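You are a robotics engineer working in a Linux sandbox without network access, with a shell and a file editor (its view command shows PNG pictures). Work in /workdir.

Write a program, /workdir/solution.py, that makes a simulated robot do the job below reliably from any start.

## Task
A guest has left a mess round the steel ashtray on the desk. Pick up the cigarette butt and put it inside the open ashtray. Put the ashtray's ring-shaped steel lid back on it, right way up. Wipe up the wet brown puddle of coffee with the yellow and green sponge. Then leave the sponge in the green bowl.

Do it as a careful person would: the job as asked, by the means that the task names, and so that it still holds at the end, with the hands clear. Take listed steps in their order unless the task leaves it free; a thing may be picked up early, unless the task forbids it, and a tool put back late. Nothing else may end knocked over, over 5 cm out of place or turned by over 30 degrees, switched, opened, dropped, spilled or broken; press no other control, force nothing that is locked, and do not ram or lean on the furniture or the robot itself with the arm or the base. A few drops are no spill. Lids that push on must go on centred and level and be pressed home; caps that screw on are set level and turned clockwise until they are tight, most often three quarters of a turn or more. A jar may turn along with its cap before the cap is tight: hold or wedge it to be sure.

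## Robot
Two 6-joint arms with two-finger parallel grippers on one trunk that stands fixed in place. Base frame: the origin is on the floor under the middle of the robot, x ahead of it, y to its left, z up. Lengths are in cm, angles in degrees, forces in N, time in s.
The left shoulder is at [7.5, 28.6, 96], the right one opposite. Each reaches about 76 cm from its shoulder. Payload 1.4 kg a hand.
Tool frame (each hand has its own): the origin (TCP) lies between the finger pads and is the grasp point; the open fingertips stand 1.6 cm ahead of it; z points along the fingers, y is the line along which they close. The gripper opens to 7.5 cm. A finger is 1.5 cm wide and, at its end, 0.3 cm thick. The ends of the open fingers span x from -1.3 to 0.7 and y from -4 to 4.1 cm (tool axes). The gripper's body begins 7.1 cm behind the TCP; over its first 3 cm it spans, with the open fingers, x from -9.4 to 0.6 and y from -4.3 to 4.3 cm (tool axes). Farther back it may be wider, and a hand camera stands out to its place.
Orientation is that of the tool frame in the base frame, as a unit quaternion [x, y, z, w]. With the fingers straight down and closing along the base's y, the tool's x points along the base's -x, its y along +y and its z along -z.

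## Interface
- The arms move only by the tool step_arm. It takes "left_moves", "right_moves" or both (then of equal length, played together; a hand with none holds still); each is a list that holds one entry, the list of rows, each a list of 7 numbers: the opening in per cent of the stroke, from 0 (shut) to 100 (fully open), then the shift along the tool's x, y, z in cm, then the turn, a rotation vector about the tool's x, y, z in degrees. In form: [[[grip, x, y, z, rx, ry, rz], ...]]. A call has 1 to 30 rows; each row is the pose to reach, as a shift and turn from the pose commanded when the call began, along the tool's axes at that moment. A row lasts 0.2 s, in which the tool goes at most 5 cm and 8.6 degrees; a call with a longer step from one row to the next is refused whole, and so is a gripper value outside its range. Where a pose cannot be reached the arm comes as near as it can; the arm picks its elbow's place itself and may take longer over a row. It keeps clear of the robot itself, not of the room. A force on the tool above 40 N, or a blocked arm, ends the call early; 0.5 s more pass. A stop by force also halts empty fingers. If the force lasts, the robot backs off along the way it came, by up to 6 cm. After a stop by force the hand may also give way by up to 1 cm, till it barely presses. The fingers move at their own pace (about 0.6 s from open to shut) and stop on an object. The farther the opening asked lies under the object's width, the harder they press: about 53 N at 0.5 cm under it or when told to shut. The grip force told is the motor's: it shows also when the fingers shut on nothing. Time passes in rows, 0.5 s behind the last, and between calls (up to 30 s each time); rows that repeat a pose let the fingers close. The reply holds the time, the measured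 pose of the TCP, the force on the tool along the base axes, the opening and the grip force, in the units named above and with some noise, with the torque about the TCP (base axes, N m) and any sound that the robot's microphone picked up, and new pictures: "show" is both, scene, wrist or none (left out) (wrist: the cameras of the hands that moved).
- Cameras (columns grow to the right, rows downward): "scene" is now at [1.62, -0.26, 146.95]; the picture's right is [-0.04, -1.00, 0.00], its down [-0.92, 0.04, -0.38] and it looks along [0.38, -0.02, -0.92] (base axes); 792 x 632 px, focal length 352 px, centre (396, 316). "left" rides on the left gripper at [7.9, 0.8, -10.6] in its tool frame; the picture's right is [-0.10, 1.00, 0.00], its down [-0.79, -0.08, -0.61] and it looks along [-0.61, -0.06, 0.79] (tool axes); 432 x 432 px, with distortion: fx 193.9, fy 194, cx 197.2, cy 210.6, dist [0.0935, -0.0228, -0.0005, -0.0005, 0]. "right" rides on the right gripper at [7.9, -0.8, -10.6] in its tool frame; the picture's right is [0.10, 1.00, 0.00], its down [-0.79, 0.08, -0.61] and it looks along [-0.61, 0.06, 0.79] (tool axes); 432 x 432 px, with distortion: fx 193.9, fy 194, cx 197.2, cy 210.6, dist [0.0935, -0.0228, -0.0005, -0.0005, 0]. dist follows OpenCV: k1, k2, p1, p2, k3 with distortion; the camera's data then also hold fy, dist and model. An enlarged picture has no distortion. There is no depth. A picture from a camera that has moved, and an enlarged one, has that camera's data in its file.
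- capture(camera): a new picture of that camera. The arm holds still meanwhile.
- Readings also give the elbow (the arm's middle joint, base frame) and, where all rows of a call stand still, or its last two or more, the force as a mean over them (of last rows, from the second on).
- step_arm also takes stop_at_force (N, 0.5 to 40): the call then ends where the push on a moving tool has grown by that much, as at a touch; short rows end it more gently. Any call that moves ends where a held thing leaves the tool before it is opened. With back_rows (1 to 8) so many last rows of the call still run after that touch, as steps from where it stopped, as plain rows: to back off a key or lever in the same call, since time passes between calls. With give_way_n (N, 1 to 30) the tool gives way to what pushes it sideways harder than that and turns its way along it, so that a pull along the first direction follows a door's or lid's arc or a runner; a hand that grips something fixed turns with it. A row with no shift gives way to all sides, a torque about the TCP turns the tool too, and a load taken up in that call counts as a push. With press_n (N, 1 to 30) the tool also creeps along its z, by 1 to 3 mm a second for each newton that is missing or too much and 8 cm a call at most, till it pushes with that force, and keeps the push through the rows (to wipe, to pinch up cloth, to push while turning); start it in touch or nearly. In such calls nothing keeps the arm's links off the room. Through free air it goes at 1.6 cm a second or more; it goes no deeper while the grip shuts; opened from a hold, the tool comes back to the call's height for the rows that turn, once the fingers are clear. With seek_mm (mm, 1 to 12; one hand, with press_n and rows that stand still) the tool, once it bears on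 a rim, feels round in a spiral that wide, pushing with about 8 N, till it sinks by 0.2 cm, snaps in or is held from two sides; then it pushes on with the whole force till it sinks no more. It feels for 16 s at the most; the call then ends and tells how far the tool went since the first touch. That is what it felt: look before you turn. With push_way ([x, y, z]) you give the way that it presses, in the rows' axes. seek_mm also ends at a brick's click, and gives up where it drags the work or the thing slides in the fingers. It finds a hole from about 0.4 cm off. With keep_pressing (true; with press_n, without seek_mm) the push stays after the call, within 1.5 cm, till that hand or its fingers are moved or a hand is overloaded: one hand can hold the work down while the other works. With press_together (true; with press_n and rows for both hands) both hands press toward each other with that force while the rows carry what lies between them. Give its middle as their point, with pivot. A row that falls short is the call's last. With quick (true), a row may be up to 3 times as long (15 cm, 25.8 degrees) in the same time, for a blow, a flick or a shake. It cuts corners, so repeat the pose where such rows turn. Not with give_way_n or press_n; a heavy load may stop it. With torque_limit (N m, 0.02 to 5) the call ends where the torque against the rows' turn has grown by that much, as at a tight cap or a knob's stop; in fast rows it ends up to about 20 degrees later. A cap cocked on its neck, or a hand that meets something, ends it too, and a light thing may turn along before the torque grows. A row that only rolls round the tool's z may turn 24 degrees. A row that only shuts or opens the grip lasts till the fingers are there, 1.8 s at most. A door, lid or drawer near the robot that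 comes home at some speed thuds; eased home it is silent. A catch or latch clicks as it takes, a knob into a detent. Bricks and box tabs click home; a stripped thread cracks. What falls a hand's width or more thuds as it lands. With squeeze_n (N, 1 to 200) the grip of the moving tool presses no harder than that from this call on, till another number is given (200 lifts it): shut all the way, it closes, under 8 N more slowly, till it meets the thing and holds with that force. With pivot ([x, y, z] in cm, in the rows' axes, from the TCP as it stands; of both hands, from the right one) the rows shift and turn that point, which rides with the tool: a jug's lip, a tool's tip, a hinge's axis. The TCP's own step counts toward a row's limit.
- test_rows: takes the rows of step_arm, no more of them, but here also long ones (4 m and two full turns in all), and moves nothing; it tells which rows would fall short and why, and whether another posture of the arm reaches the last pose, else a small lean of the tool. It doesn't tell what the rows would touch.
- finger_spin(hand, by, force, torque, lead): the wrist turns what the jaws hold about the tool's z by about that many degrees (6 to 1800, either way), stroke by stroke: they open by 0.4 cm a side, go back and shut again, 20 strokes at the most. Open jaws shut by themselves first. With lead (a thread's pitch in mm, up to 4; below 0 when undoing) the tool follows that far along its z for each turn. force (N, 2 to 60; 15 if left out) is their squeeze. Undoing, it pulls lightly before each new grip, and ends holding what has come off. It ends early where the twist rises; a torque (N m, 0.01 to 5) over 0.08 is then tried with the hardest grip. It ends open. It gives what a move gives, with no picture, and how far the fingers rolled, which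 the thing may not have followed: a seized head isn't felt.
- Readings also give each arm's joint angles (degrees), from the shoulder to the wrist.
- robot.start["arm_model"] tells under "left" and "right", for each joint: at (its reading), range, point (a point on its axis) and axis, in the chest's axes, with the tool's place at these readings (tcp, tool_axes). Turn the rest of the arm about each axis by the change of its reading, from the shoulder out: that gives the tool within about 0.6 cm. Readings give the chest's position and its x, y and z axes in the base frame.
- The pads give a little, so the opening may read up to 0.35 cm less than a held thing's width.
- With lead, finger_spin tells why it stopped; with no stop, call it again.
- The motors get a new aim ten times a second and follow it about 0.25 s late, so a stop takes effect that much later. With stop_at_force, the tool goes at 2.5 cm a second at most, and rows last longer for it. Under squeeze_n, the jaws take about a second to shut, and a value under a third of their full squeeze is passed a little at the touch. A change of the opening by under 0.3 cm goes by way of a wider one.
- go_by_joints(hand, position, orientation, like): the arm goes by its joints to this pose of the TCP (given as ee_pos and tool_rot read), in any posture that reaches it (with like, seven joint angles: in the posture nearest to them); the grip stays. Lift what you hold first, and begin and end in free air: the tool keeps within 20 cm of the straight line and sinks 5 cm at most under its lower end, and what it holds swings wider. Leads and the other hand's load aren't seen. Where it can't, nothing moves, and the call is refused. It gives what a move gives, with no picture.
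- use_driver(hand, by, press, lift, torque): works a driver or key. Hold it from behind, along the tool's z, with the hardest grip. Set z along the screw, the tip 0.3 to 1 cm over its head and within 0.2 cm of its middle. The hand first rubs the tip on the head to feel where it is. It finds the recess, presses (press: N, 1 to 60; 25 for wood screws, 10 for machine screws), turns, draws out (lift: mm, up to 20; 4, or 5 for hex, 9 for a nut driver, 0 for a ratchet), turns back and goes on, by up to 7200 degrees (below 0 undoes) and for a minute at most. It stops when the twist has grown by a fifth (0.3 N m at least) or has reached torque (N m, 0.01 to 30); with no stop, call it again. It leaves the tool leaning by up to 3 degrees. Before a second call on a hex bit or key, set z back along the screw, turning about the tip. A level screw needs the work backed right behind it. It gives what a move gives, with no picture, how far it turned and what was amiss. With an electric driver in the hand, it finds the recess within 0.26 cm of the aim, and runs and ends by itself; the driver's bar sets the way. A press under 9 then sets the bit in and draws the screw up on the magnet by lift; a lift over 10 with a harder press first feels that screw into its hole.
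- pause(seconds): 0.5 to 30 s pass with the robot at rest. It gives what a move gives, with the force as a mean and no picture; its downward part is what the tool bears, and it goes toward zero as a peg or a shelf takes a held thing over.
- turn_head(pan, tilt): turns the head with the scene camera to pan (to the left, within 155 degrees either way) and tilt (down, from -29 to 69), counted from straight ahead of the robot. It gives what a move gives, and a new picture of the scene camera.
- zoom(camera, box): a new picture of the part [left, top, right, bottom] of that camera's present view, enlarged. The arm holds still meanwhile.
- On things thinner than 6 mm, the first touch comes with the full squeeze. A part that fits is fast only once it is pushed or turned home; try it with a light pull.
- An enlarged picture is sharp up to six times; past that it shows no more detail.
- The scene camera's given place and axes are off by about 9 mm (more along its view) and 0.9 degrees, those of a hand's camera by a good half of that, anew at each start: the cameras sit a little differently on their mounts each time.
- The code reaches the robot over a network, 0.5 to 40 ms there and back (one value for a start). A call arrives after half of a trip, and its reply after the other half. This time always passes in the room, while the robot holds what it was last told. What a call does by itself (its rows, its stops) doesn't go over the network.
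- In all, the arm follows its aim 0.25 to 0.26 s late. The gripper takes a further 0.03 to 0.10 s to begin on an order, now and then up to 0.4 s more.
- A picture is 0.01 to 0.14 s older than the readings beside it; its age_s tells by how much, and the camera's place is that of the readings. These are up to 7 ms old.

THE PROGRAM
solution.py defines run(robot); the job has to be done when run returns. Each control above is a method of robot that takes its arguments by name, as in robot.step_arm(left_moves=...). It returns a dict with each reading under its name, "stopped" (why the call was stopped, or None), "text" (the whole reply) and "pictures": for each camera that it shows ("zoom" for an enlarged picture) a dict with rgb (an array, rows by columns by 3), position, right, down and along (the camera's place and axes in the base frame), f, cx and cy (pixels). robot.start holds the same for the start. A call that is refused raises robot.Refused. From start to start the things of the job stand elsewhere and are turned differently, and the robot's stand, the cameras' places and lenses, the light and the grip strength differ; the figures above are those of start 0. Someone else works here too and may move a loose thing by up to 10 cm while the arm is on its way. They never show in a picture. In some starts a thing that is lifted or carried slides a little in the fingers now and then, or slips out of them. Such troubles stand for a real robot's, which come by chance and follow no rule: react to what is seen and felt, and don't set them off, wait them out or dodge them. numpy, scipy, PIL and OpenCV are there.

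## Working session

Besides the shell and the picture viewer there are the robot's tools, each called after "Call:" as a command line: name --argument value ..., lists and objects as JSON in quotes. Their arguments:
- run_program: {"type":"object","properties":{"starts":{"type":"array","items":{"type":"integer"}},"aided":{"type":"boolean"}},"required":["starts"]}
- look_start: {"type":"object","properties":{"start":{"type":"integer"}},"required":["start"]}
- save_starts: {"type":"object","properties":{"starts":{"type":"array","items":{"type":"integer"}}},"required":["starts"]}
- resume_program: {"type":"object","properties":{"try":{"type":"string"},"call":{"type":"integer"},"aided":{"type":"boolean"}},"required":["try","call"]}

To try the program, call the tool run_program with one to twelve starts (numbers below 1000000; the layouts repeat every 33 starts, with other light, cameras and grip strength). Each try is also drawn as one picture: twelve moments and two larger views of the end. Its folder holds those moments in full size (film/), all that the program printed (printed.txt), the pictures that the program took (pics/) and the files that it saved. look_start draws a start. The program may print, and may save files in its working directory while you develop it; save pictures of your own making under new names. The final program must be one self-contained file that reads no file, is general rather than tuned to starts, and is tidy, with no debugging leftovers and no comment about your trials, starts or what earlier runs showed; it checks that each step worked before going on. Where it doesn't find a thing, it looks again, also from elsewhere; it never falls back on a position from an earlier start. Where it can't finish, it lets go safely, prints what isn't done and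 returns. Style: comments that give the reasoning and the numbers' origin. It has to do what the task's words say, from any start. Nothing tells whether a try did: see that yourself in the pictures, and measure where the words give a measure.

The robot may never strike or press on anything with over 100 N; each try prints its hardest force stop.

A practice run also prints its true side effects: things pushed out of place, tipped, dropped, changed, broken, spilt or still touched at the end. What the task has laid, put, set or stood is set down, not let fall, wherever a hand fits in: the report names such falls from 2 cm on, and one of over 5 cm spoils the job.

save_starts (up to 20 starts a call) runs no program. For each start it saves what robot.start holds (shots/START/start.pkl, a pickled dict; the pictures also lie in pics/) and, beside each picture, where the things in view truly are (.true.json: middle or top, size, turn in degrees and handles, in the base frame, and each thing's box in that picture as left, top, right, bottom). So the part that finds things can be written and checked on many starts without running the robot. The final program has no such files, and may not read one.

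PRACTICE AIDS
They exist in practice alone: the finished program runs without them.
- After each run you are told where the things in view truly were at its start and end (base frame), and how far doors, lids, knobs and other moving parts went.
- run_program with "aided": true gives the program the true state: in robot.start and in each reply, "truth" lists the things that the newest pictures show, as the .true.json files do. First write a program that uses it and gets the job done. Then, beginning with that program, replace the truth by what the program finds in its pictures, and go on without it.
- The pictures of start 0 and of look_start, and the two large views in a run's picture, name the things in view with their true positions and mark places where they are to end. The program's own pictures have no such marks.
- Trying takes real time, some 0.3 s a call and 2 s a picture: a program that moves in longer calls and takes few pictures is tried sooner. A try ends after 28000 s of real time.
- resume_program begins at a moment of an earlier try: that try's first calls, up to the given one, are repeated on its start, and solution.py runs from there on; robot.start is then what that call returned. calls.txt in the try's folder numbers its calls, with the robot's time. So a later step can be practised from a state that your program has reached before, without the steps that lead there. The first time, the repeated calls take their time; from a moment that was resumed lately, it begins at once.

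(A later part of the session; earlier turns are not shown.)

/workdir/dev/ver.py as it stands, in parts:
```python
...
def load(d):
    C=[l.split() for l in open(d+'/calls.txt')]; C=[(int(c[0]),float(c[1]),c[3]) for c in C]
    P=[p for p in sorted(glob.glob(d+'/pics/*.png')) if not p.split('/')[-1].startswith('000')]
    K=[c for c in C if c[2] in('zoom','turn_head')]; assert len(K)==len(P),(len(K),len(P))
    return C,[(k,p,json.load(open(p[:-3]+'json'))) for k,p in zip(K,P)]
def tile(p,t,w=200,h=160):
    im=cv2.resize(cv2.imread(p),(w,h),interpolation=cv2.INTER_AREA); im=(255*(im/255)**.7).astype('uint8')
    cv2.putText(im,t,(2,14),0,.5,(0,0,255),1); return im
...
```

View /workdir/dev/a050a.png

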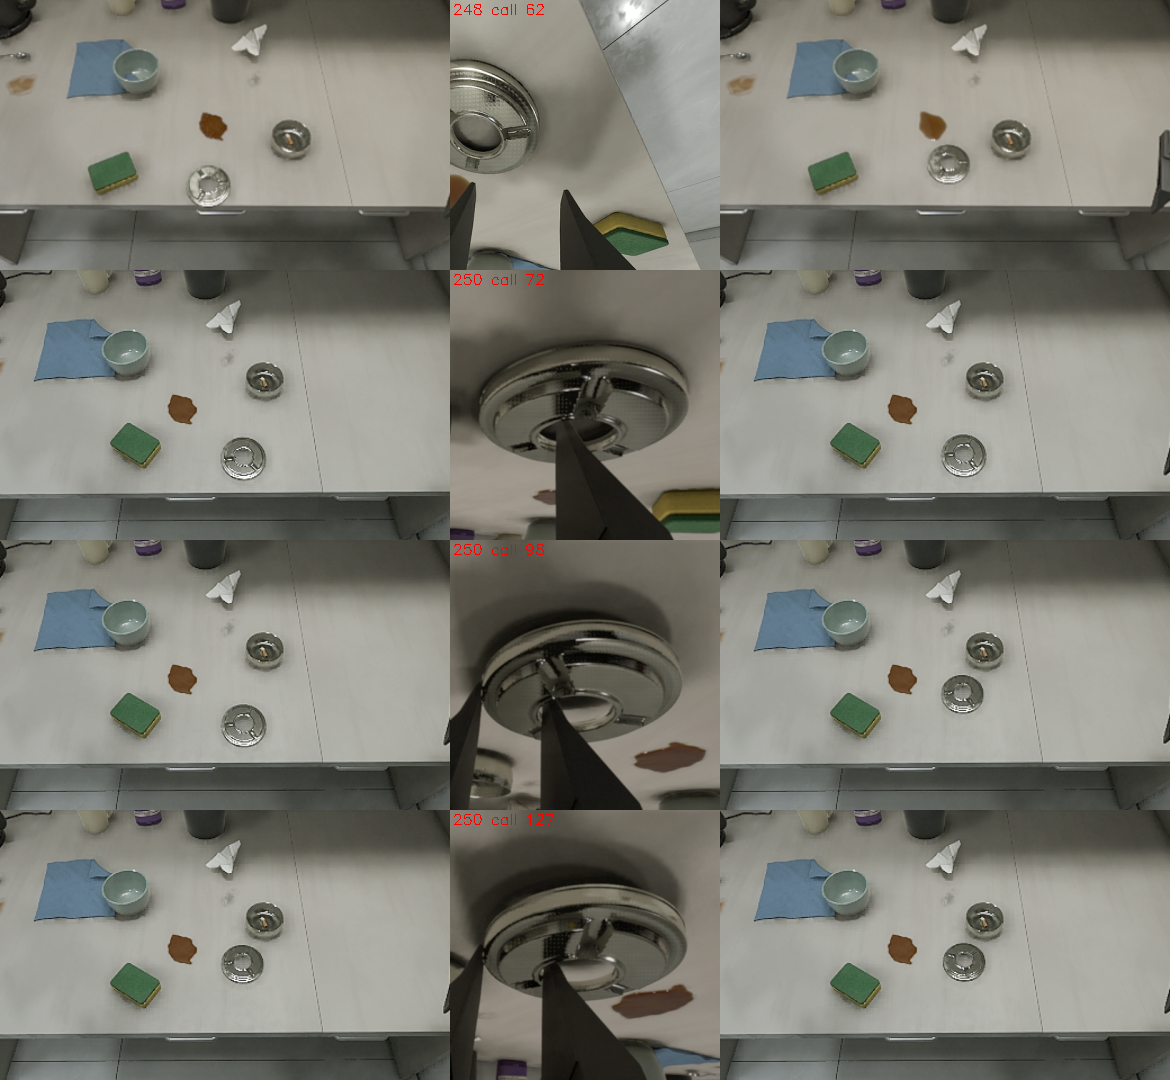

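View /workdir/dev/a050b.png

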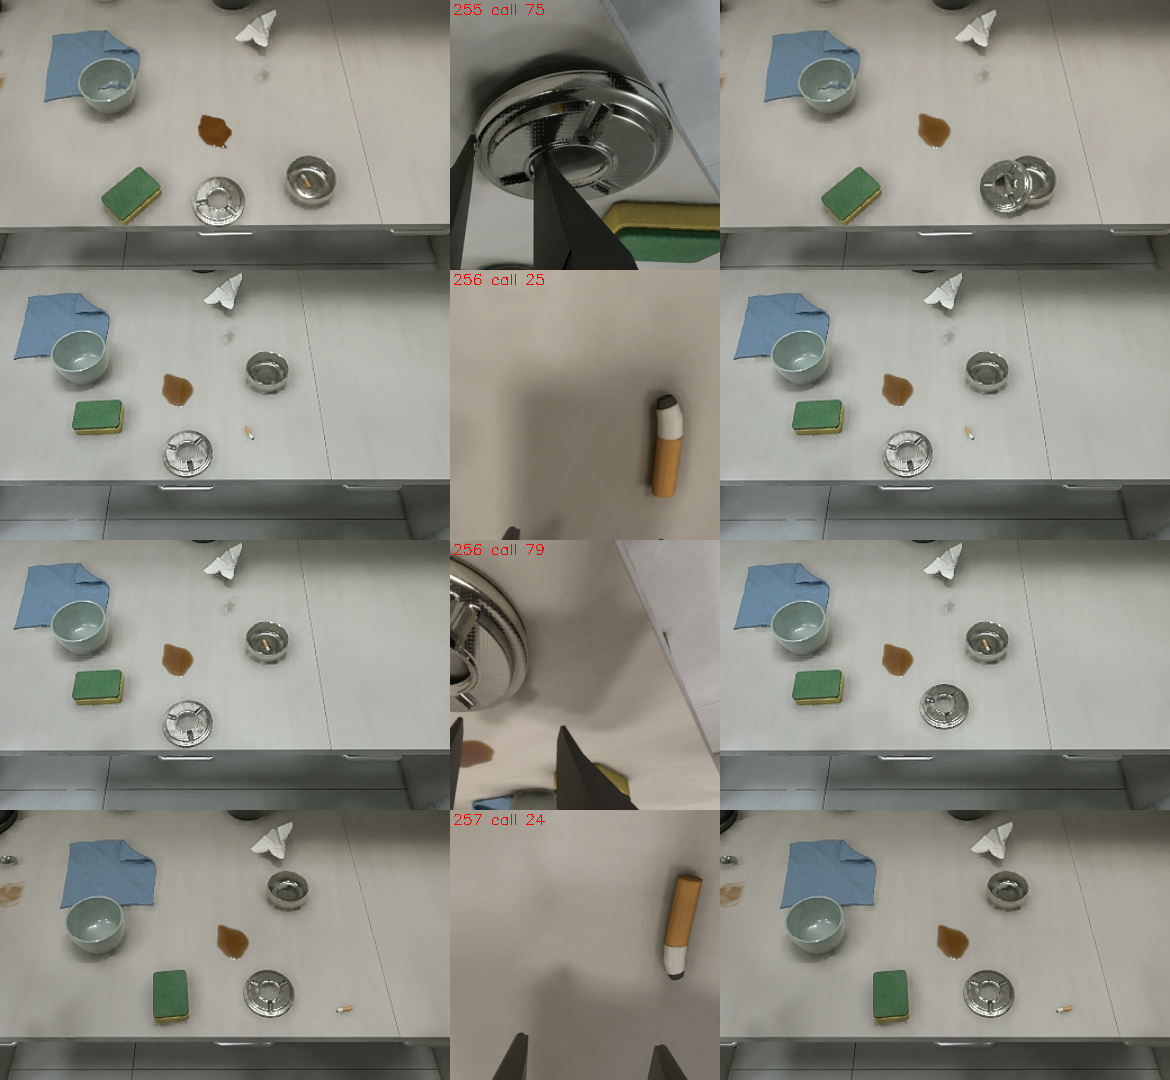

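```bash
cd /workdir; sed -n 1205,1256p solution.py; sed -n 66,252p solution.py
```

```text
        hand.release()
        hand.move(position + 5 * UP, axes, pace=1.5)


class PutLidOn(Step):
    name, needs = "the lid is not on the ashtray", (LID, ASHTRAY)
    RING = 3.5          # the radius midway across the ring, which is 3.1 cm wide
    SQUEEZE = 20        # ample for its weight; the ring tapers, so a harder grip flings it farther if it slips
    HOVER = 0.8         # the gap over the rim while centring: thrice the error of its measured height
    upturned = False    # whether a hand has just seen it lie on its top
    placed = False      # whether a hand that saw it right way up has set it on the ashtray

    def is_done(self):
        return self.placed and apart(self.desk[LID], self.desk[ASHTRAY]) < 1 and self.desk[LID].tilt < LEVEL

    @staticmethod
    def headings(hand, grasp, lean, opening, lid, things):
        for aside in range(-90, 91, 15):
            axes = levelling(lid.axes[:, 2]).T @ tool_axes(hand.azimuth(lid.foot) - grasp[1] + aside, lean)
            position = lid.foot - axes @ grasp
            cost = hand.cost(position, axes, opening, things, ASHTRAY) + hand.strain(position + 5 * UP, axes)
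            # Beside the low edge of a leaning lid, the desk stops the outer finger short of the skirt.
            short = DESK - (position + axes @ finger(FINGER_TIP, opening, -np.sign(grasp[1])))[2]
            yield cost + (aside / 90) ** 2 + (max(0, short) / 0.12) ** 2, axes

    def grasps(self):
        """Ways to pinch the ring, one finger in its hole, at a lean that also serves over the ashtray.

        Opened by 5.8 cm, that finger is in the middle of the hole; 4.4 cm get past a rim that lies under it.
        The lid had best stick out towards the robot's middle, where the head can see it, and at
        leans over 35 degrees the hand's camera sees it nearly edge on. Upturned, the edge of its hole
        is so low that only steep fingers get a hold of it.
        """
        desk = self.desk
        seated = desk[ASHTRAY].moved(SEAT * UP)
        round_lid, round_ashtray = desk.without(LID, BUTT, PUDDLE), desk.without(LID, ASHTRAY, BUTT, PUDDLE)
        deeper = 0.6 * (desk[LID].tilt > 15)    # the side of a leaning lid has no support, and sinks when pinched
        for hand, side, lean in product(desk.hands, (-1, 1), range(20, 48, 3)):
            grasp = TIPS + [0, self.RING * side, 0] + deeper * UP @ tool_axes(0, lean)
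            later, _ = cheapest(self.headings(hand, grasp, lean, 5.8, seated, round_ashtray))
            later = lean if self.upturned else min(later, RELAY)
            dislike = (lean / 60) ** 2 + (max(0, lean - 35) / 12) ** 2 + (side == hand.side)
            for opening in (5.8, 4.4):
                now, axes = cheapest(self.headings(hand, grasp, lean, opening, desk[LID], round_lid))
                yield now + later + dislike - opening / 3, hand, grasp, axes, opening

    def pick(self):
        lid = self.desk[LID]
        hand, grasp, axes, opening = choose(self.grasps())
        hand.approach(lid.foot + 6 * UP - axes @ grasp, axes, opening, self.desk.without())
        for height, unsure in ((3, 1.2), (2, 0.4)):
            seen = hand.sight(lid, unsure, level=True)
    """The least rotation that makes this direction point up."""
    axis = np.cross(normal, UP)
    return turn(axis / max(norm(axis), 1e-9) * np.degrees(np.arctan2(norm(axis), normal[2])))


# ---------------------------------------------------------------- the arms

STROKE = 7.5    # the gripper's full opening
# Link lengths, read from robot.start["arm_model"] with the joints set square.
SHOULDER_OUT, UPPER_ARM, FOREARM, FOREARM_KINK = 2.0, 26.4, 25.224, 13.76
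WRIST_LINK, HAND_LENGTH, HAND_OFFSET = 7.4, 16.63, 4.4
# Joint friction leaves each joint behind its command by at least about this (degrees).
JOINT_LAG = np.array([0.1, 0.5, 0.45, 0.35, 0.2, 0.15])
# Joint errors under these move the fingers by less than 0.5 mm and are left alone.
JOINT_SLACK = np.array([0.04, 0.06, 0.08, 0.12, 0.15, 0.4])


class Arm:
    """One arm. Poses are (TCP, axes), with the axes corrected by the sag that the camera saw."""

    def __init__(self, robot, name):
        self.robot, self.name = robot, name
        self.side = 1 if name == "left" else -1
        model = robot.start["arm_model"][name]
        self.base = at_height(model["point"][0], 0) + np.round(robot.start["chest position"], 1)
        self.reading = robot.start
        self.command = self.read_pose()
        self.opening = STROKE
        self.sag = np.eye(3)

    def read_pose(self):
        return (np.array(self.reading[self.name + "_ee_pos"]),
                Rotation.from_quat(self.reading[self.name + "_tool_rot"]).as_matrix())

    @property
    def position(self):
        return self.read_pose()[0]

    @property
    def axes(self):
        position, axes = self.read_pose()
        return self.sag_at(position) @ axes

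    @property
    def width(self):
        return self.reading[self.name + "_width"]

    @property
    def has_hold(self):
        return self.width > 0.3 and self.reading[self.name + "_finger_force"] > 1.5

    @property
    def force(self):
        return np.array(self.reading.get(self.name + "_mean force") or self.reading[self.name + "_force"])

    def azimuth(self, point):
        return yaw_of(point - self.base)

    def sag_at(self, point):
        """The sag comes from the joints, so it swings round with the arm's plane."""
        swing = turn(self.azimuth(point) * UP)
        return swing @ self.sag @ swing.T

    def joints(self, position, axes):
        """Inverse kinematics: swing, shoulder, elbow, wrist pitch, wrist yaw, roll (degrees)."""
        wrist = position - axes @ [HAND_OFFSET, 0, HAND_LENGTH] - self.base
        swing = yaw_of(wrist)
        x, _, z = (turn(-swing * UP) @ axes).T
        lean = np.arctan2(z[0], -z[2])
        out = norm(wrist[:2]) - WRIST_LINK * np.sin(lean) - SHOULDER_OUT
        up = wrist[2] + WRIST_LINK * np.cos(lean)
        cosine = (out ** 2 + up ** 2 - UPPER_ARM ** 2 - FOREARM ** 2) / (2 * UPPER_ARM * FOREARM)
        bend = np.arccos(np.clip(cosine, -1, 0.93))    # a straighter arm misreads its forces, so it falls short instead
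        shoulder = np.arctan2(out, up) - np.arctan2(FOREARM * np.sin(bend), UPPER_ARM + FOREARM * np.cos(bend))
        unrolled = np.array([-np.cos(lean), 0, -np.sin(lean)])
        roll = np.arctan2(np.cross(unrolled, x) @ z, unrolled @ x)
        shoulder, bend, lean, sideways, roll = np.degrees([shoulder, bend, lean, np.arcsin(z[1]), roll])
        elbow = bend + FOREARM_KINK
        return np.array([swing, shoulder, elbow, 180 - shoulder - elbow - lean, sideways, roll])

    def pose_of(self, joints):
        """Forward kinematics, the inverse of joints()."""
        swing, shoulder, elbow, pitch, sideways, roll = joints
        plane = turn(swing * UP)
        link = tool_axes(swing, 180 - shoulder - elbow - pitch)
        axes = link @ turn([-sideways, 0, 0]) @ turn(roll * UP)
        reach = (UPPER_ARM * turn([0, shoulder, 0]) @ UP
                 + FOREARM * turn([0, shoulder + elbow - FOREARM_KINK, 0]) @ UP + [SHOULDER_OUT, 0, 0])
        return self.base + plane @ reach + WRIST_LINK * link[:, 2] + axes @ [HAND_OFFSET, 0, HAND_LENGTH], axes

    def joints_for(self, position, axes):
        return self.joints(position, self.sag_at(position).T @ axes)

    def strain(self, position, axes):
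        """0 for an easy pose, about 1 for an awkward one, infinite beyond the joints' ranges.

        With the elbow under 55 degrees the hand sways by up to 3 cm, so that counts long before its stop.
        """
        _, _, elbow, pitch, sideways, roll = self.joints_for(position, axes)
        if not 39 < elbow < 160 or abs(pitch) > 84 or abs(sideways) > 60 or abs(roll) > 112:
            return np.inf
        return (max(0, 66 - elbow) / 11) ** 2 + (max(0, abs(roll) - 90) / 15) ** 2 + (max(0, abs(pitch) - 72) / 8) ** 2

    def play(self, path, rest=2, **options):
        """Sends joint commands as rows, and keeps track of the pose that the rows count from."""
        poses, before = [], self.joints(*self.command)
        for joints in path:
            (p, a), (q, b) = self.pose_of(before), self.pose_of(joints)
            count = int(max(norm(q - p) / 4.2, norm(turn_of(a.T @ b)) / 7.5)) + 1    # a row's limits
            poses += [self.pose_of(before + (joints - before) * (i + 1) / count) for i in range(count)]
            before = joints
        poses += (poses[-1:] or [self.command]) * rest
        grip = np.clip(100 * self.opening / STROKE, 0, 100)
        while poses:
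            origin, frame = self.command
            part, poses = poses[:30], poses[30:]
            rows = [np.r_[grip, frame.T @ (p - origin), turn_of(frame.T @ a)].tolist() for p, a in part]
            self.reading = self.robot.step_arm(**{self.name + "_moves": [rows]}, **options)
            self.command, why = part[-1], self.reading["stopped"]
            short = re.search(r"out of reach.*?row (\d+).*?short by ([\d.]+) cm", self.reading["text"])
            if why:
                self.command = self.read_pose()
                if not ("left the tool" in why and self.opening > 0 and self.has_hold):
                    raise Trouble(why)
                # A soft thing that gives way is taken for lost; the rest of the path is still good.
                poses = part[np.argmin([norm(p - self.position) for p, _ in part]) + 1:] + poses
            elif short:    # the robot now counts from as much of that row as it could do
                aim, (position, axes) = part[int(short[1]) - 1][0], self.read_pose()
                self.command = aim + (position - aim) * min(1, float(short[2]) / max(norm(position - aim), 0.01)), axes
                raise Trouble(f"the {self.name} arm fell short")

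    def grip(self, opening, squeeze=None):
        self.opening = opening
        self.play([], rest=3 if squeeze is None else 8, **({} if squeeze is None else {"squeeze_n": squeeze}))

    def line(self, start, here, position, axes, pace):
        """Joint commands along a straight line, eased at its ends, each joint led by its lag."""
        there = self.joints_for(position, axes)
        frames = [self.pose_of(here + (there - here) * s)[1] for s in np.linspace(0, 1, 9)]
        angle = 8 * max(norm(turn_of(a.T @ b)) for a, b in zip(frames, frames[1:]))
        count = int(1.3 * max(norm(position - start) / pace, angle / 6.5)) + 1
        even = np.arange(1, count + 1) / count
        path, before = [], here
        for s in even - 0.3 * np.sin(2 * np.pi * even) / (2 * np.pi):
            joints = self.joints(start + (position - start) * s, self.pose_of(here + (there - here) * s)[1])
            path.append(joints + np.clip(count * (joints - before), -JOINT_LAG, JOINT_LAG))
            before = joints
        return path

    def move(self, position, axes=None, pace=3.0):
        """Goes straight there, at most pace cm a row."""
        axes = self.axes if axes is None else axes
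        self.play(self.line(self.position, self.joints(*self.read_pose()), position, axes, pace))

    def settle(self, position, axes, within=0.15):
        """Small corrections: each joint that is off gets the lead that it needs to break loose."""
        goal = self.joints_for(position, axes)
        for _ in range(8):
            if norm((position - self.position) * [1, 1, 0.5]) < within and norm(turn_of(axes @ self.axes.T)) < 1.2:
                break
            here, command = self.joints(*self.read_pose()), self.joints(*self.command)
            way = np.sign(goal - here)
            led = goal + way * np.maximum(way * (command - here), 0.7 * JOINT_LAG)
            self.play([np.where(abs(goal - here) > JOINT_SLACK, led, command)])

    def lower(self, position, axes, force=4.2, step=0.3):
        """Sinks in small steps over this place, down to its height at most; True if it met something.

        Sinking freely, friction reads as up to 3.5 N upward, and a joint may stick for a step or
        two. So a touch is a greater force together with a stall.
        """
        aim = self.position[2]
        heights = [aim]
        downward = self.joints_for(position, axes) - self.joints_for(position + 3 * UP, axes)
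        lead = np.clip(downward, -JOINT_LAG, JOINT_LAG)
        while heights[-1] > position[2] and aim > position[2] - 3:
            aim -= step
            self.play([self.joints_for(at_height(position, aim), axes) + lead])
            heights.append(self.position[2])
            stalled = len(heights) > 2 and heights[-3] - heights[-1] < 0.75 * step
            if self.force[2] > (force if stalled else force + 4):
                return True
        return heights[-1] > position[2]


# ---------------------------------------------------------------- the things' shapes
# Measured in enlarged pictures: (radius, height above the foot) in cm.
```

```bash
cd /workdir/dev; for f in slips.py slips2.py slips3.py slips4.py build.sh log.py; do echo "== $f"; cat $f; done
```

```text
== slips.py
import glob,re,sys
fs=sorted(glob.glob('/workdir/runs/%s*/notes.txt'%sys.argv[1]))
for f in fs:
    cur='?'; seq=[]
    for l in open(f):
        if ' plan ' in l: cur=l.split()[2]
        if ' take ' in l: seq.append(' '+cur[0])
        if 'TROUBLE' in l and ('left the tool' in l or 'slipped' in l or 'shifted' in l): seq.append('!')
    if '!' in seq: print(f[14:-10],''.join(seq))
print(len(fs))
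== slips2.py
import glob,re,sys,numpy as np,pickle
rows=[]
for f in sorted(glob.glob('/workdir/runs/0[123]*/notes.txt')):
    if f[14:17] in ('015','025'): continue
    cur='?'; tilt=0
    for l in open(f):
        if ' plan ' in l:
            cur=l.split()[2]
            if cur=='lid':
                j=[float(x) for x in l[l.rindex('[')+1:l.rindex(']')].split()]
                lean=np.degrees(np.arccos(np.cos(np.radians(180-sum(j[1:4])))*np.cos(np.radians(j[4]))))
        if 'handover' in l: cur='h'
        if 'lid hand' in l and 'true' in l: tilt=int(l.split()[-1])
        if ' take ' in l and cur=='lid': rows.append([f[14:-10],lean,tilt,float(l.split()[2]),0])
        if cur=='lid' and 'TROUBLE' in l and ('left the tool' in l or 'slipped' in l or 'shifted' in l): rows[-1][-1]=1
for name,sel in (('upright',lambda r:r[2]<5),('upturned',lambda r:r[2]>170)):
    for a,b in ((0,22),(22,28),(28,34),(34,60)):
        S=[r for r in rows if sel(r) and a<=r[1]<b]
        print(name,a,b,len(S),'slips',sum(r[4] for r in S),[r[0] for r in S if r[4]])
== slips3.py
import glob,re,sys,numpy as np,pickle
from scipy.spatial.transform import Rotation as R
np.set_printoptions(precision=2,suppress=True,linewidth=200)
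vec=lambda l:[np.array([float(x) for x in m.split()]) for m in re.findall(r'\[([-\d. e]+)\]',l)]
rows=[]
for f in sorted(glob.glob('/workdir/runs/0[1234]*/notes.txt')):
    if f[14:17] in ('015','025'): continue
    cur='?'; L=None; new=[]
    for l in open(f):
        if ' plan ' in l:
            cur=l.split()[2]; row=None
            if cur=='lid': hand=l.split()[3]; g,j=vec(l)
        if 'handover' in l: cur='h'
        if cur!='lid': continue
        if ' lid off ' in l: row=dict(run=f[14:-10],call=int(l.split()[0]),hand=hand,g=g,j=j,off=vec(l)[0],w=np.nan,loads=[],slip=0); new.append(row)
        if row is None: continue
        if ' take ' in l: row['w']=float(l.split()[2]); row['F']=vec(l)[1]
        if ' load ' in l: row['loads'].append(vec(l)+[float(l.split()[-1])])
        if 'TROUBLE' in l:
            if ('left the tool' in l or 'slipped' in l or 'shifted' in l): row['slip']=int(l.split()[0])-row['call']
            elif 'did not get' in l: row['slip']=-1
    if new:
        try: L=pickle.load(open(f.replace('notes.txt','log.pkl'),'rb'))
        except Exception: L=None
        for row in new:
            row['ang']=row['tilt']=np.nan
            if L:
                r=L[row['call']][2]; t=[t for t in r.get('truth') or [] if t['name']=='corner ashtray lid']
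                k=row['call']
                while row['hand']+'_tool_rot' not in L[k][2]: k-=1
                A=R.from_quat(L[k][2][row['hand']+'_tool_rot']).as_matrix(); row['A']=A
                row['ff']=[L[k][2].get(row['hand']+'_finger_force') for k in range(row['call']+1,min(len(L),row['call']+4))]
                if t:
                    t=t[0]; d=-np.sign(row['g'][1])*A[:,1]; row['t']=t
                    yaw=[v for k,v in t.items() if k in('yaw','turn','turned')][0]
                    row['ang']=(np.degrees(np.arctan2(d[1],d[0]))-yaw)%360; row['tilt']=t['tilt']
    rows+=new
pickle.dump(rows,open('slips3.pkl','wb'))
print(len(rows),[r['t'] for r in rows if 't' in r][0])
== slips4.py
import pickle,numpy as np
np.set_printoptions(precision=2,suppress=True,linewidth=200)
rows=[r for r in pickle.load(open('slips3.pkl','rb')) if r['slip']>=0 and not r['tilt']>90]
for r in rows:
    if r['slip']>0: print(r['run'],r['call'],'+',r['slip'],'tilt',r['tilt'],'ang %.0f'%(r['ang']%120),'off',r['off'],'w',r['w'],' '.join('%.2f/%.2f/%.2f'%(l[0][2],l[1][1]*np.sign(r['g'][1]),l[2]) for l in r['loads']))
def tab(name,f,edges):
    print(name,' '.join('[%s:%d/%d]'%(a,sum(r['slip']>0 for r in S),len(S)) for a,b in zip(edges,edges[1:]) for S in [[r for r in rows if a<=f(r)<b]]))
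tab('ang',lambda r:r['ang']%120,list(range(0,121,10)))
tab('tilt',lambda r:r['tilt'],[0,3,15,90])
tab('z',lambda r:r['off'][2],[-1,-.4,-.3,-.2,-.1,0,.1,1])
tab('w',lambda r:r['w'],[2.5,3,3.1,3.2,3.25,3.3,3.35,3.4,3.5,4])
tab('loadz',lambda r:r['loads'][0][0][2] if r['loads'] else np.nan,[1,1.5,1.6,1.7,1.8,1.9,2,2.1,3])
== build.sh
cd /workdir/dev; cat p1_arm.py p2_vis.py p3_hand.py p4_job.py $1 log.py > ../solution.py; python3 -m py_compile ../solution.py
== log.py


_run = run
def overlay(view, thing):
    P,T=thing.shape.outline(thing.axes.T@(view.origin-thing.foot)); uv=view.pixels(thing.foot+P@thing.axes.T)*2+.5
    im=cv2.resize((255*(view.rgb[:,:,::-1]/255.)**.7).astype('uint8'),None,fx=2,fy=2,interpolation=cv2.INTER_CUBIC)
    cs=cv2.findContours(view.hidden,cv2.RETR_LIST,cv2.CHAIN_APPROX_SIMPLE)[0]; cv2.drawContours(im,[c*2 for c in cs],-1,(255,128,0),2)
    for u in np.clip(uv,-5000,5000): cv2.circle(im,(int(round(u[0])),int(round(u[1]))),3,(0,0,255),-1)
    cv2.putText(im,'%.2f'%thing.score,(im.shape[1]-160,50),0,1.8,(0,255,0),3)
    return im
def run(robot):
    import pickle, traceback, builtins, time
    log=[('start',{},robot.start)]; out=open('notes.txt','w'); fits=[]; truth={}
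    np.set_printoptions(precision=2,suppress=True,linewidth=200)
    names={id(UPTURNED):'corner ashtray lid',id(LID):'corner ashtray lid',id(ASHTRAY):'corner ashtray',id(BOWL):'slop bowl',id(SPONGE):'sponge',id(BUTT):'cigarette butt'}
    class P:
        start=robot.start; Refused=robot.Refused
        def __getattr__(s,n):
            def f(**k):
                r=getattr(robot,n)(**k); log.append((n,k,r))
                for t in r.get('truth') or []: truth[t['name']]=t
                return r
            return f
    def note(*a): builtins.print(len(log)-1,*[round(float(x),2) if isinstance(x,(float,np.floating)) else x for x in a],file=out,flush=True)
    def pr(*a): note('PRINT',*a); builtins.print(*a)
    def show(view,thing,guess,prior):
        n=names[id(thing.shape)]; t=truth.get(n)
        note('  fit',len(fits),n.split()[-1],'hand' if view.rgb.shape[1]==432 else 'head',thing.foot,'n',np.degrees(thing.axes[:2,2]),'d',thing.foot-guess.foot,'s',thing.score,*(('true',t['centre'],t.get('tilt')) if t else ()))
        cv2.imwrite('fit%03d.jpg'%len(fits),overlay(view,thing),[1,80])
        fits.append(dict(call=len(log)-1,name=n,origin=view.origin,axes=view.axes,white=view.white.copy(),hidden=cv2.imencode('.png',view.hidden)[1],guess=(guess.foot,guess.axes),prior=prior,result=(thing.foot,thing.axes,thing.score),truth=t))
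    globals().update(note=note,print=pr,show=show)
    try: _run(P())
    except Exception as e: note(traceback.format_exc()); builtins.print('CRASH',repr(e))
    finally:
        note('cpu',time.process_time())
        for n,k,r in log:
            for p in r.get('pictures',{}).values(): p['png']=cv2.imencode('.png',p.pop('rgb'))[1]
        pickle.dump(log,open('log.pkl','wb')); pickle.dump(fits,open('fits.pkl','wb'))
```

```bash
cd /workdir/dev; python3 slips.py 0 | tail -70; python3 slips3.py >/dev/null; python3 slips4.py
```

```text
011_start0  b l! l s
011_start3  b l! l s
014_start11  b l! l! l! l! l! s
015_start11  ? ?! ? ? ? ? ?! ? ?!
015_start3  ? ? ? ? ? ? ? ? ? ?! ?
016_start11  l! l! l! l
021_start50  b l! l l l l l l l l s
023_start66  l! l l! l l l l l
023_start67  l l l l l!
023_start69  l l l! l! l! l l l
023_start70  l l!!
023_start71  l l! l! l! l! l! l! l! l! l l!
024_start66  l l! l l l l l
024_start69  l l! l! l! l! l! l! l! l! l! l! l l l l! l! l
026_start67  b l l l! l l! l s
026_start69  b l l l l l! l s
026_start71  b l l l! l l! l s
029_start73  b l! l s
029_start77  b l! l s
030_start100  b l! l s
030_start101  b l! l! l s
030_start99  b l! l s
031_start105  b l! l s
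031_start107  b l! l s
031_start110  b l! l s
032_start117  b! b l l s! s! s
032_start118  b! b l l s! s
032_start132  b! b l l s! s! s
032_start133  b! b l l s! s
037_start57  b l! l s
044_start200  l! l
045_start200  l l!! l! l!! l! l l l! l l
045_start201  l! l l l! l l! l
045_start27  l l! l l l l! l l
045_start57  l l!! l l l l!
046_start101  l! l! l l l l l l
046_start11  l l l l! l! l! l l l! l
046_start200  l l! l l l l l l
046_start201  l l l l l l l! l
046_start27  l l! l l l l l
048_start225  b l! l s
180
011_start0 66 + 2 tilt 0 ang 14 off [ 0.06  0.1  -0.17] w 3.35 
011_start3 69 + 2 tilt 0 ang 110 off [-0.11 -0.08 -0.25] w 3.33 
014_start11 81 + 5 tilt 0 ang 64 off [ 0.07  0.18 -0.18] w 3.31 1.87/-0.08/3.25
014_start11 132 + 2 tilt 26 ang 62 off [ 0.66 -0.06  0.1 ] w 3.32 
014_start11 157 + 4 tilt 25 ang 47 off [ 0.41 -0.14 -0.23] w 3.3 1.91/-0.00/3.30
014_start11 185 + 4 tilt 25 ang 83 off [ 0.64 -0.32 -0.  ] w 3.29 1.77/-0.06/3.29
014_start11 216 + 32 tilt 25 ang 60 off [ 0.41 -0.06  0.05] w 3.34 1.78/-0.03/3.34 1.62/-0.06/3.34 1.63/-0.11/3.26
016_start11 29 + 2 tilt 26 ang 46 off [ 0.52 -0.23 -0.15] w 3.3 
016_start11 105 + 4 tilt 25 ang 2 off [ 0.43 -0.23 -0.33] w 3.2 1.98/-0.04/3.20
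016_start11 161 + 4 tilt 25 ang 18 off [ 0.48 -0.38 -0.31] w 3.19 1.87/-0.11/3.19
021_start50 89 + 4 tilt 0 ang 38 off [ 0.02  0.03 -0.16] w 3.32 1.79/-0.03/3.32
023_start66 29 + 2 tilt 0 ang 12 off [ 0.05  0.12 -0.1 ] w 3.4 
023_start67 235 + 4 tilt 0 ang 64 off [-0.05 -0.08 -0.1 ] w 3.48 1.60/0.00/3.48
023_start69 179 + 2 tilt nan ang nan off [-0.17  0.04 -0.21] w 3.18 
024_start69 499 + 4 tilt 0 ang 91 off [-0.09 -0.07 -0.13] w 3.33 1.69/-0.01/3.33
024_start69 530 + 5 tilt 0 ang 59 off [ 0.01 -0.   -0.17] w 3.35 1.69/-0.03/3.35
026_start69 243 + 2 tilt 0 ang 85 off [ 0.17 -0.   -0.14] w 3.34 
029_start73 97 + 5 tilt 0 ang 72 off [ 0.03 -0.08 -0.15] w 3.32 1.82/-0.02/3.30
029_start77 70 + 5 tilt 0 ang 59 off [ 0.14  0.   -0.2 ] w 3.36 1.87/-0.01/3.37
030_start100 69 + 5 tilt 0 ang 90 off [ 0.06 -0.04 -0.13] w 3.39 1.83/-0.02/3.38
030_start101 70 + 5 tilt 0 ang 44 off [ 0.14  0.04 -0.21] w 3.3 1.90/-0.01/3.30
030_start101 99 + 8 tilt 0 ang 49 off [ 0.24 -0.08 -0.24] w 3.4 1.95/-0.02/3.33 1.85/-0.04/3.35
030_start99 70 + 2 tilt 0 ang 13 off [ 0.01 -0.13 -0.19] w 3.38 
031_start105 80 + 2 tilt 0 ang 110 off [ 0.13  0.06 -0.14] w 3.34 
031_start107 69 + 2 tilt 0 ang 3 off [-0.04  0.12 -0.11] w 3.3 
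031_start110 70 + 5 tilt 0 ang 59 off [ 0.12  0.11 -0.12] w 3.38 1.81/-0.01/3.38
037_start57 82 + 5 tilt 0 ang 87 off [ 0.05  0.07 -0.12] w 3.35 1.83/-0.00/3.35
044_start200 29 + 5 tilt 0 ang 47 off [ 0.01 -0.03  0.11] w 3.47 1.63/-0.01/3.47
045_start200 61 + 2 tilt 22 ang 30 off [ 0.32  0.31 -0.14] w 3.04 
045_start200 87 + 1 tilt 23 ang 64 off [ 0.45  0.25 -0.12] w nan 
045_start200 112 + 4 tilt 24 ang 100 off [ 0.48  0.37 -0.35] w 3.33 2.11/-0.03/3.32
045_start200 140 + 2 tilt 21 ang 109 off [ 0.47  0.18 -0.12] w 3.28 
045_start200 167 + 1 tilt 21 ang 82 off [ 0.34 -0.08 -0.25] w nan 
045_start200 192 + 5 tilt 21 ang 108 off [ 0.42  0.07 -0.18] w 3.05 1.80/-0.19/3.05
045_start200 537 + 2 tilt 0 ang 105 off [-0.08 -0.05 -0.09] w 3.35 
045_start201 29 + 2 tilt 0 ang 111 off [-0.07 -0.03 -0.12] w 3.45 
045_start201 168 + 5 tilt 12 ang 103 off [ 0.07 -0.25 -0.16] w 3.38 1.61/-0.05/3.36
045_start201 261 + 68 tilt 0 ang 58 off [ 0.29 -0.24 -0.07] w 3.43 1.61/-0.03/3.43 1.48/-0.09/3.25 1.50/-0.09/3.25
045_start27 65 + 4 tilt 22 ang 104 off [ 0.27  0.01 -0.14] w 3.35 1.64/-0.07/3.35
045_start27 221 + 2 tilt 0 ang 47 off [ 0.12 -0.05 -0.1 ] w 3.28 
045_start57 62 + 13 tilt 21 ang 90 off [ 0.42 -0.25  0.81] w 3.58 
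045_start57 233 + 13 tilt 11 ang 81 off [-0.    0.08 -0.13] w 3.3 1.84/-0.02/3.30
046_start101 41 + 2 tilt 0 ang 33 off [ 0.15 -0.01 -0.17] w 3.37 
046_start101 63 + 2 tilt 0 ang 4 off [ 0.08 -0.01 -0.13] w 3.35 
046_start11 166 + 2 tilt 13 ang 105 off [ 0.07  0.05 -0.01] w 3.48 
046_start11 191 + 20 tilt 9 ang 25 off [ 0.02  0.14 -0.02] w 3.39 1.63/-0.03/3.38 1.66/-0.05/3.38
046_start11 238 + 5 tilt 6 ang 75 off [-0.35  0.07 -0.13] w 3.38 1.30/-0.13/3.24
046_start11 357 + 13 tilt 26 ang 118 off [ 0.15  0.14 -0.18] w 3.43 1.21/-0.05/3.43
046_start200 60 + 20 tilt 23 ang 55 off [ 0.29  0.3  -0.27] w 3.51 1.45/-0.03/3.49 1.36/-0.11/3.41
046_start201 310 + 13 tilt 21 ang 94 off [ 0.55 -0.43 -0.11] w 3.56 1.06/-0.04/3.56
046_start27 58 + 5 tilt 4 ang 26 off [0.37 0.08 0.02] w 3.33 1.57/-0.05/3.32
048_start225 81 + 4 tilt 0 ang 55 off [ 0.17  0.14 -0.11] w 3.34 1.81/-0.01/3.32
ang [0:3/30] [10:4/26] [20:2/12] [30:3/24] [40:6/33] [50:7/29] [60:4/20] [70:2/20] [80:6/43] [90:4/25] [100:6/20] [110:4/54]
tilt [0:27/249] [3:6/31] [15:18/56]
z [-1:0/9] [-0.4:3/10] [-0.3:7/45] [-0.2:29/199] [-0.1:7/45] [0:3/16] [0.1:3/15]
w [2.5:0/0] [3:2/3] [3.1:2/6] [3.2:1/13] [3.25:3/57] [3.3:17/92] [3.35:14/94] [3.4:8/57] [3.5:3/15]
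loadz [1:4/54] [1.5:1/20] [1.6:8/28] [1.7:3/77] [1.8:10/103] [1.9:4/27] [2:0/6] [2.1:1/2]
```

```bash
cd /workdir/dev; cat > v250.py <<'E'
from ver import *
C,Z=load('/workdir/runs/050_start250')
sel=[z for z in Z if 60<=z[0][0]<=175 and z[2]['position'][2]<130]
print([(z[0][0],z[0][1]) for z in sel])
T=[tile(z[1],f'{z[0][0]} t{z[0][1]}',260,260) for z in sel]
while len(T)%5: T.append(T[0]*0)
cv2.imwrite('a.png',np.vstack([np.hstack(T[i:i+5]) for i in range(0,len(T),5)]))
E
python3 v250.py
```

```text
[(61, 75.0), (69, 84.1), (83, 110.4), (85, 113.3), (92, 121.2), (95, 127.4), (109, 151.0), (111, 154.1), (122, 167.2), (125, 173.3), (138, 195.7), (140, 198.7), (148, 207.9), (151, 214.4), (154, 219.7), (157, 223.1), (161, 226.7)]
```

View /workdir/dev/a.png

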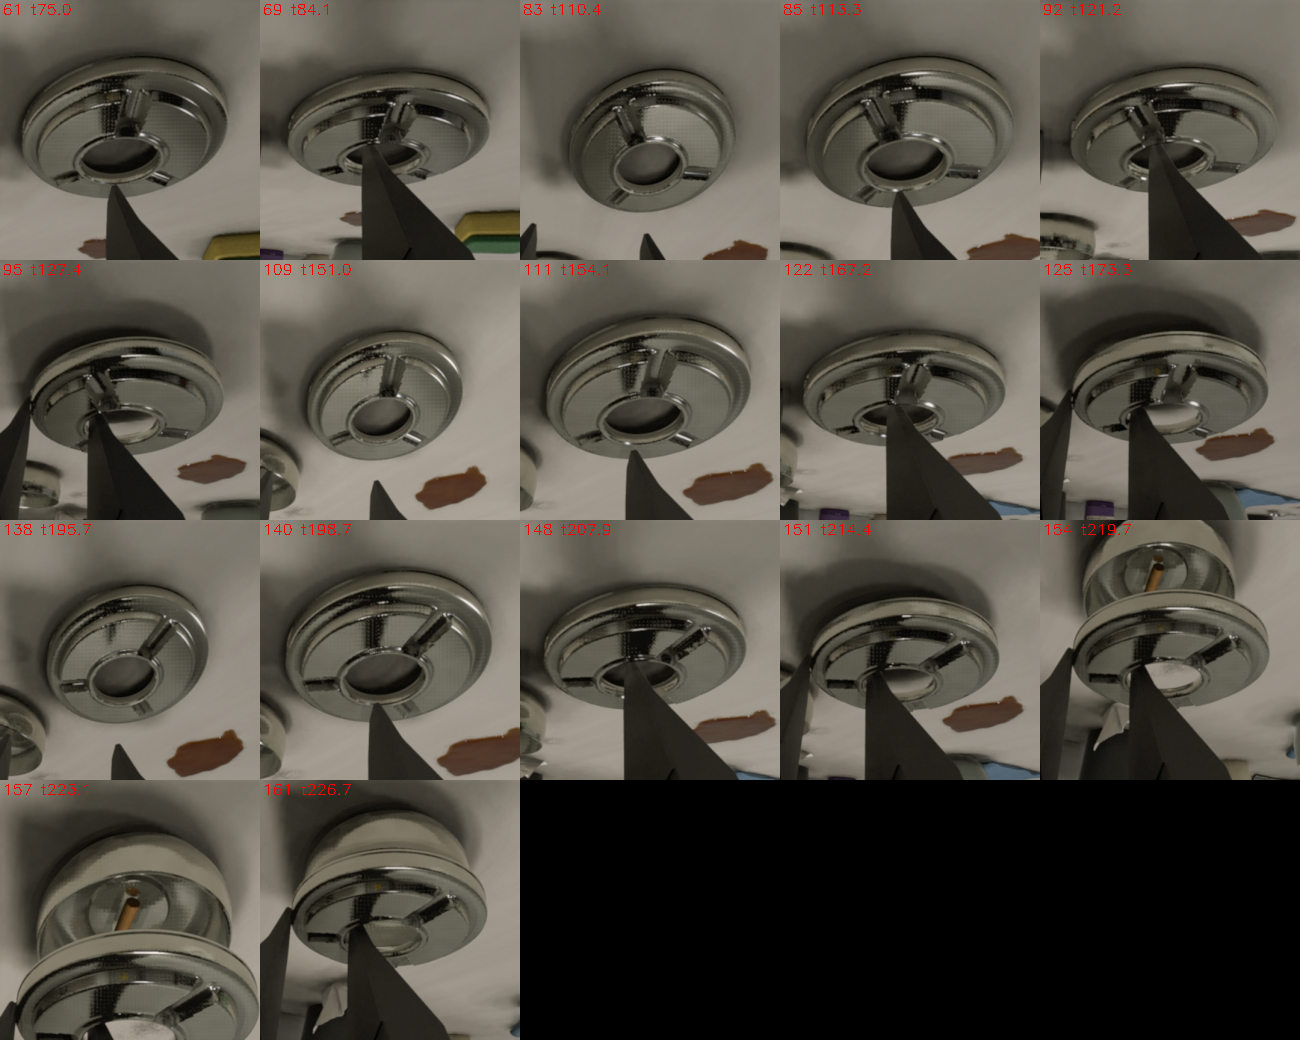

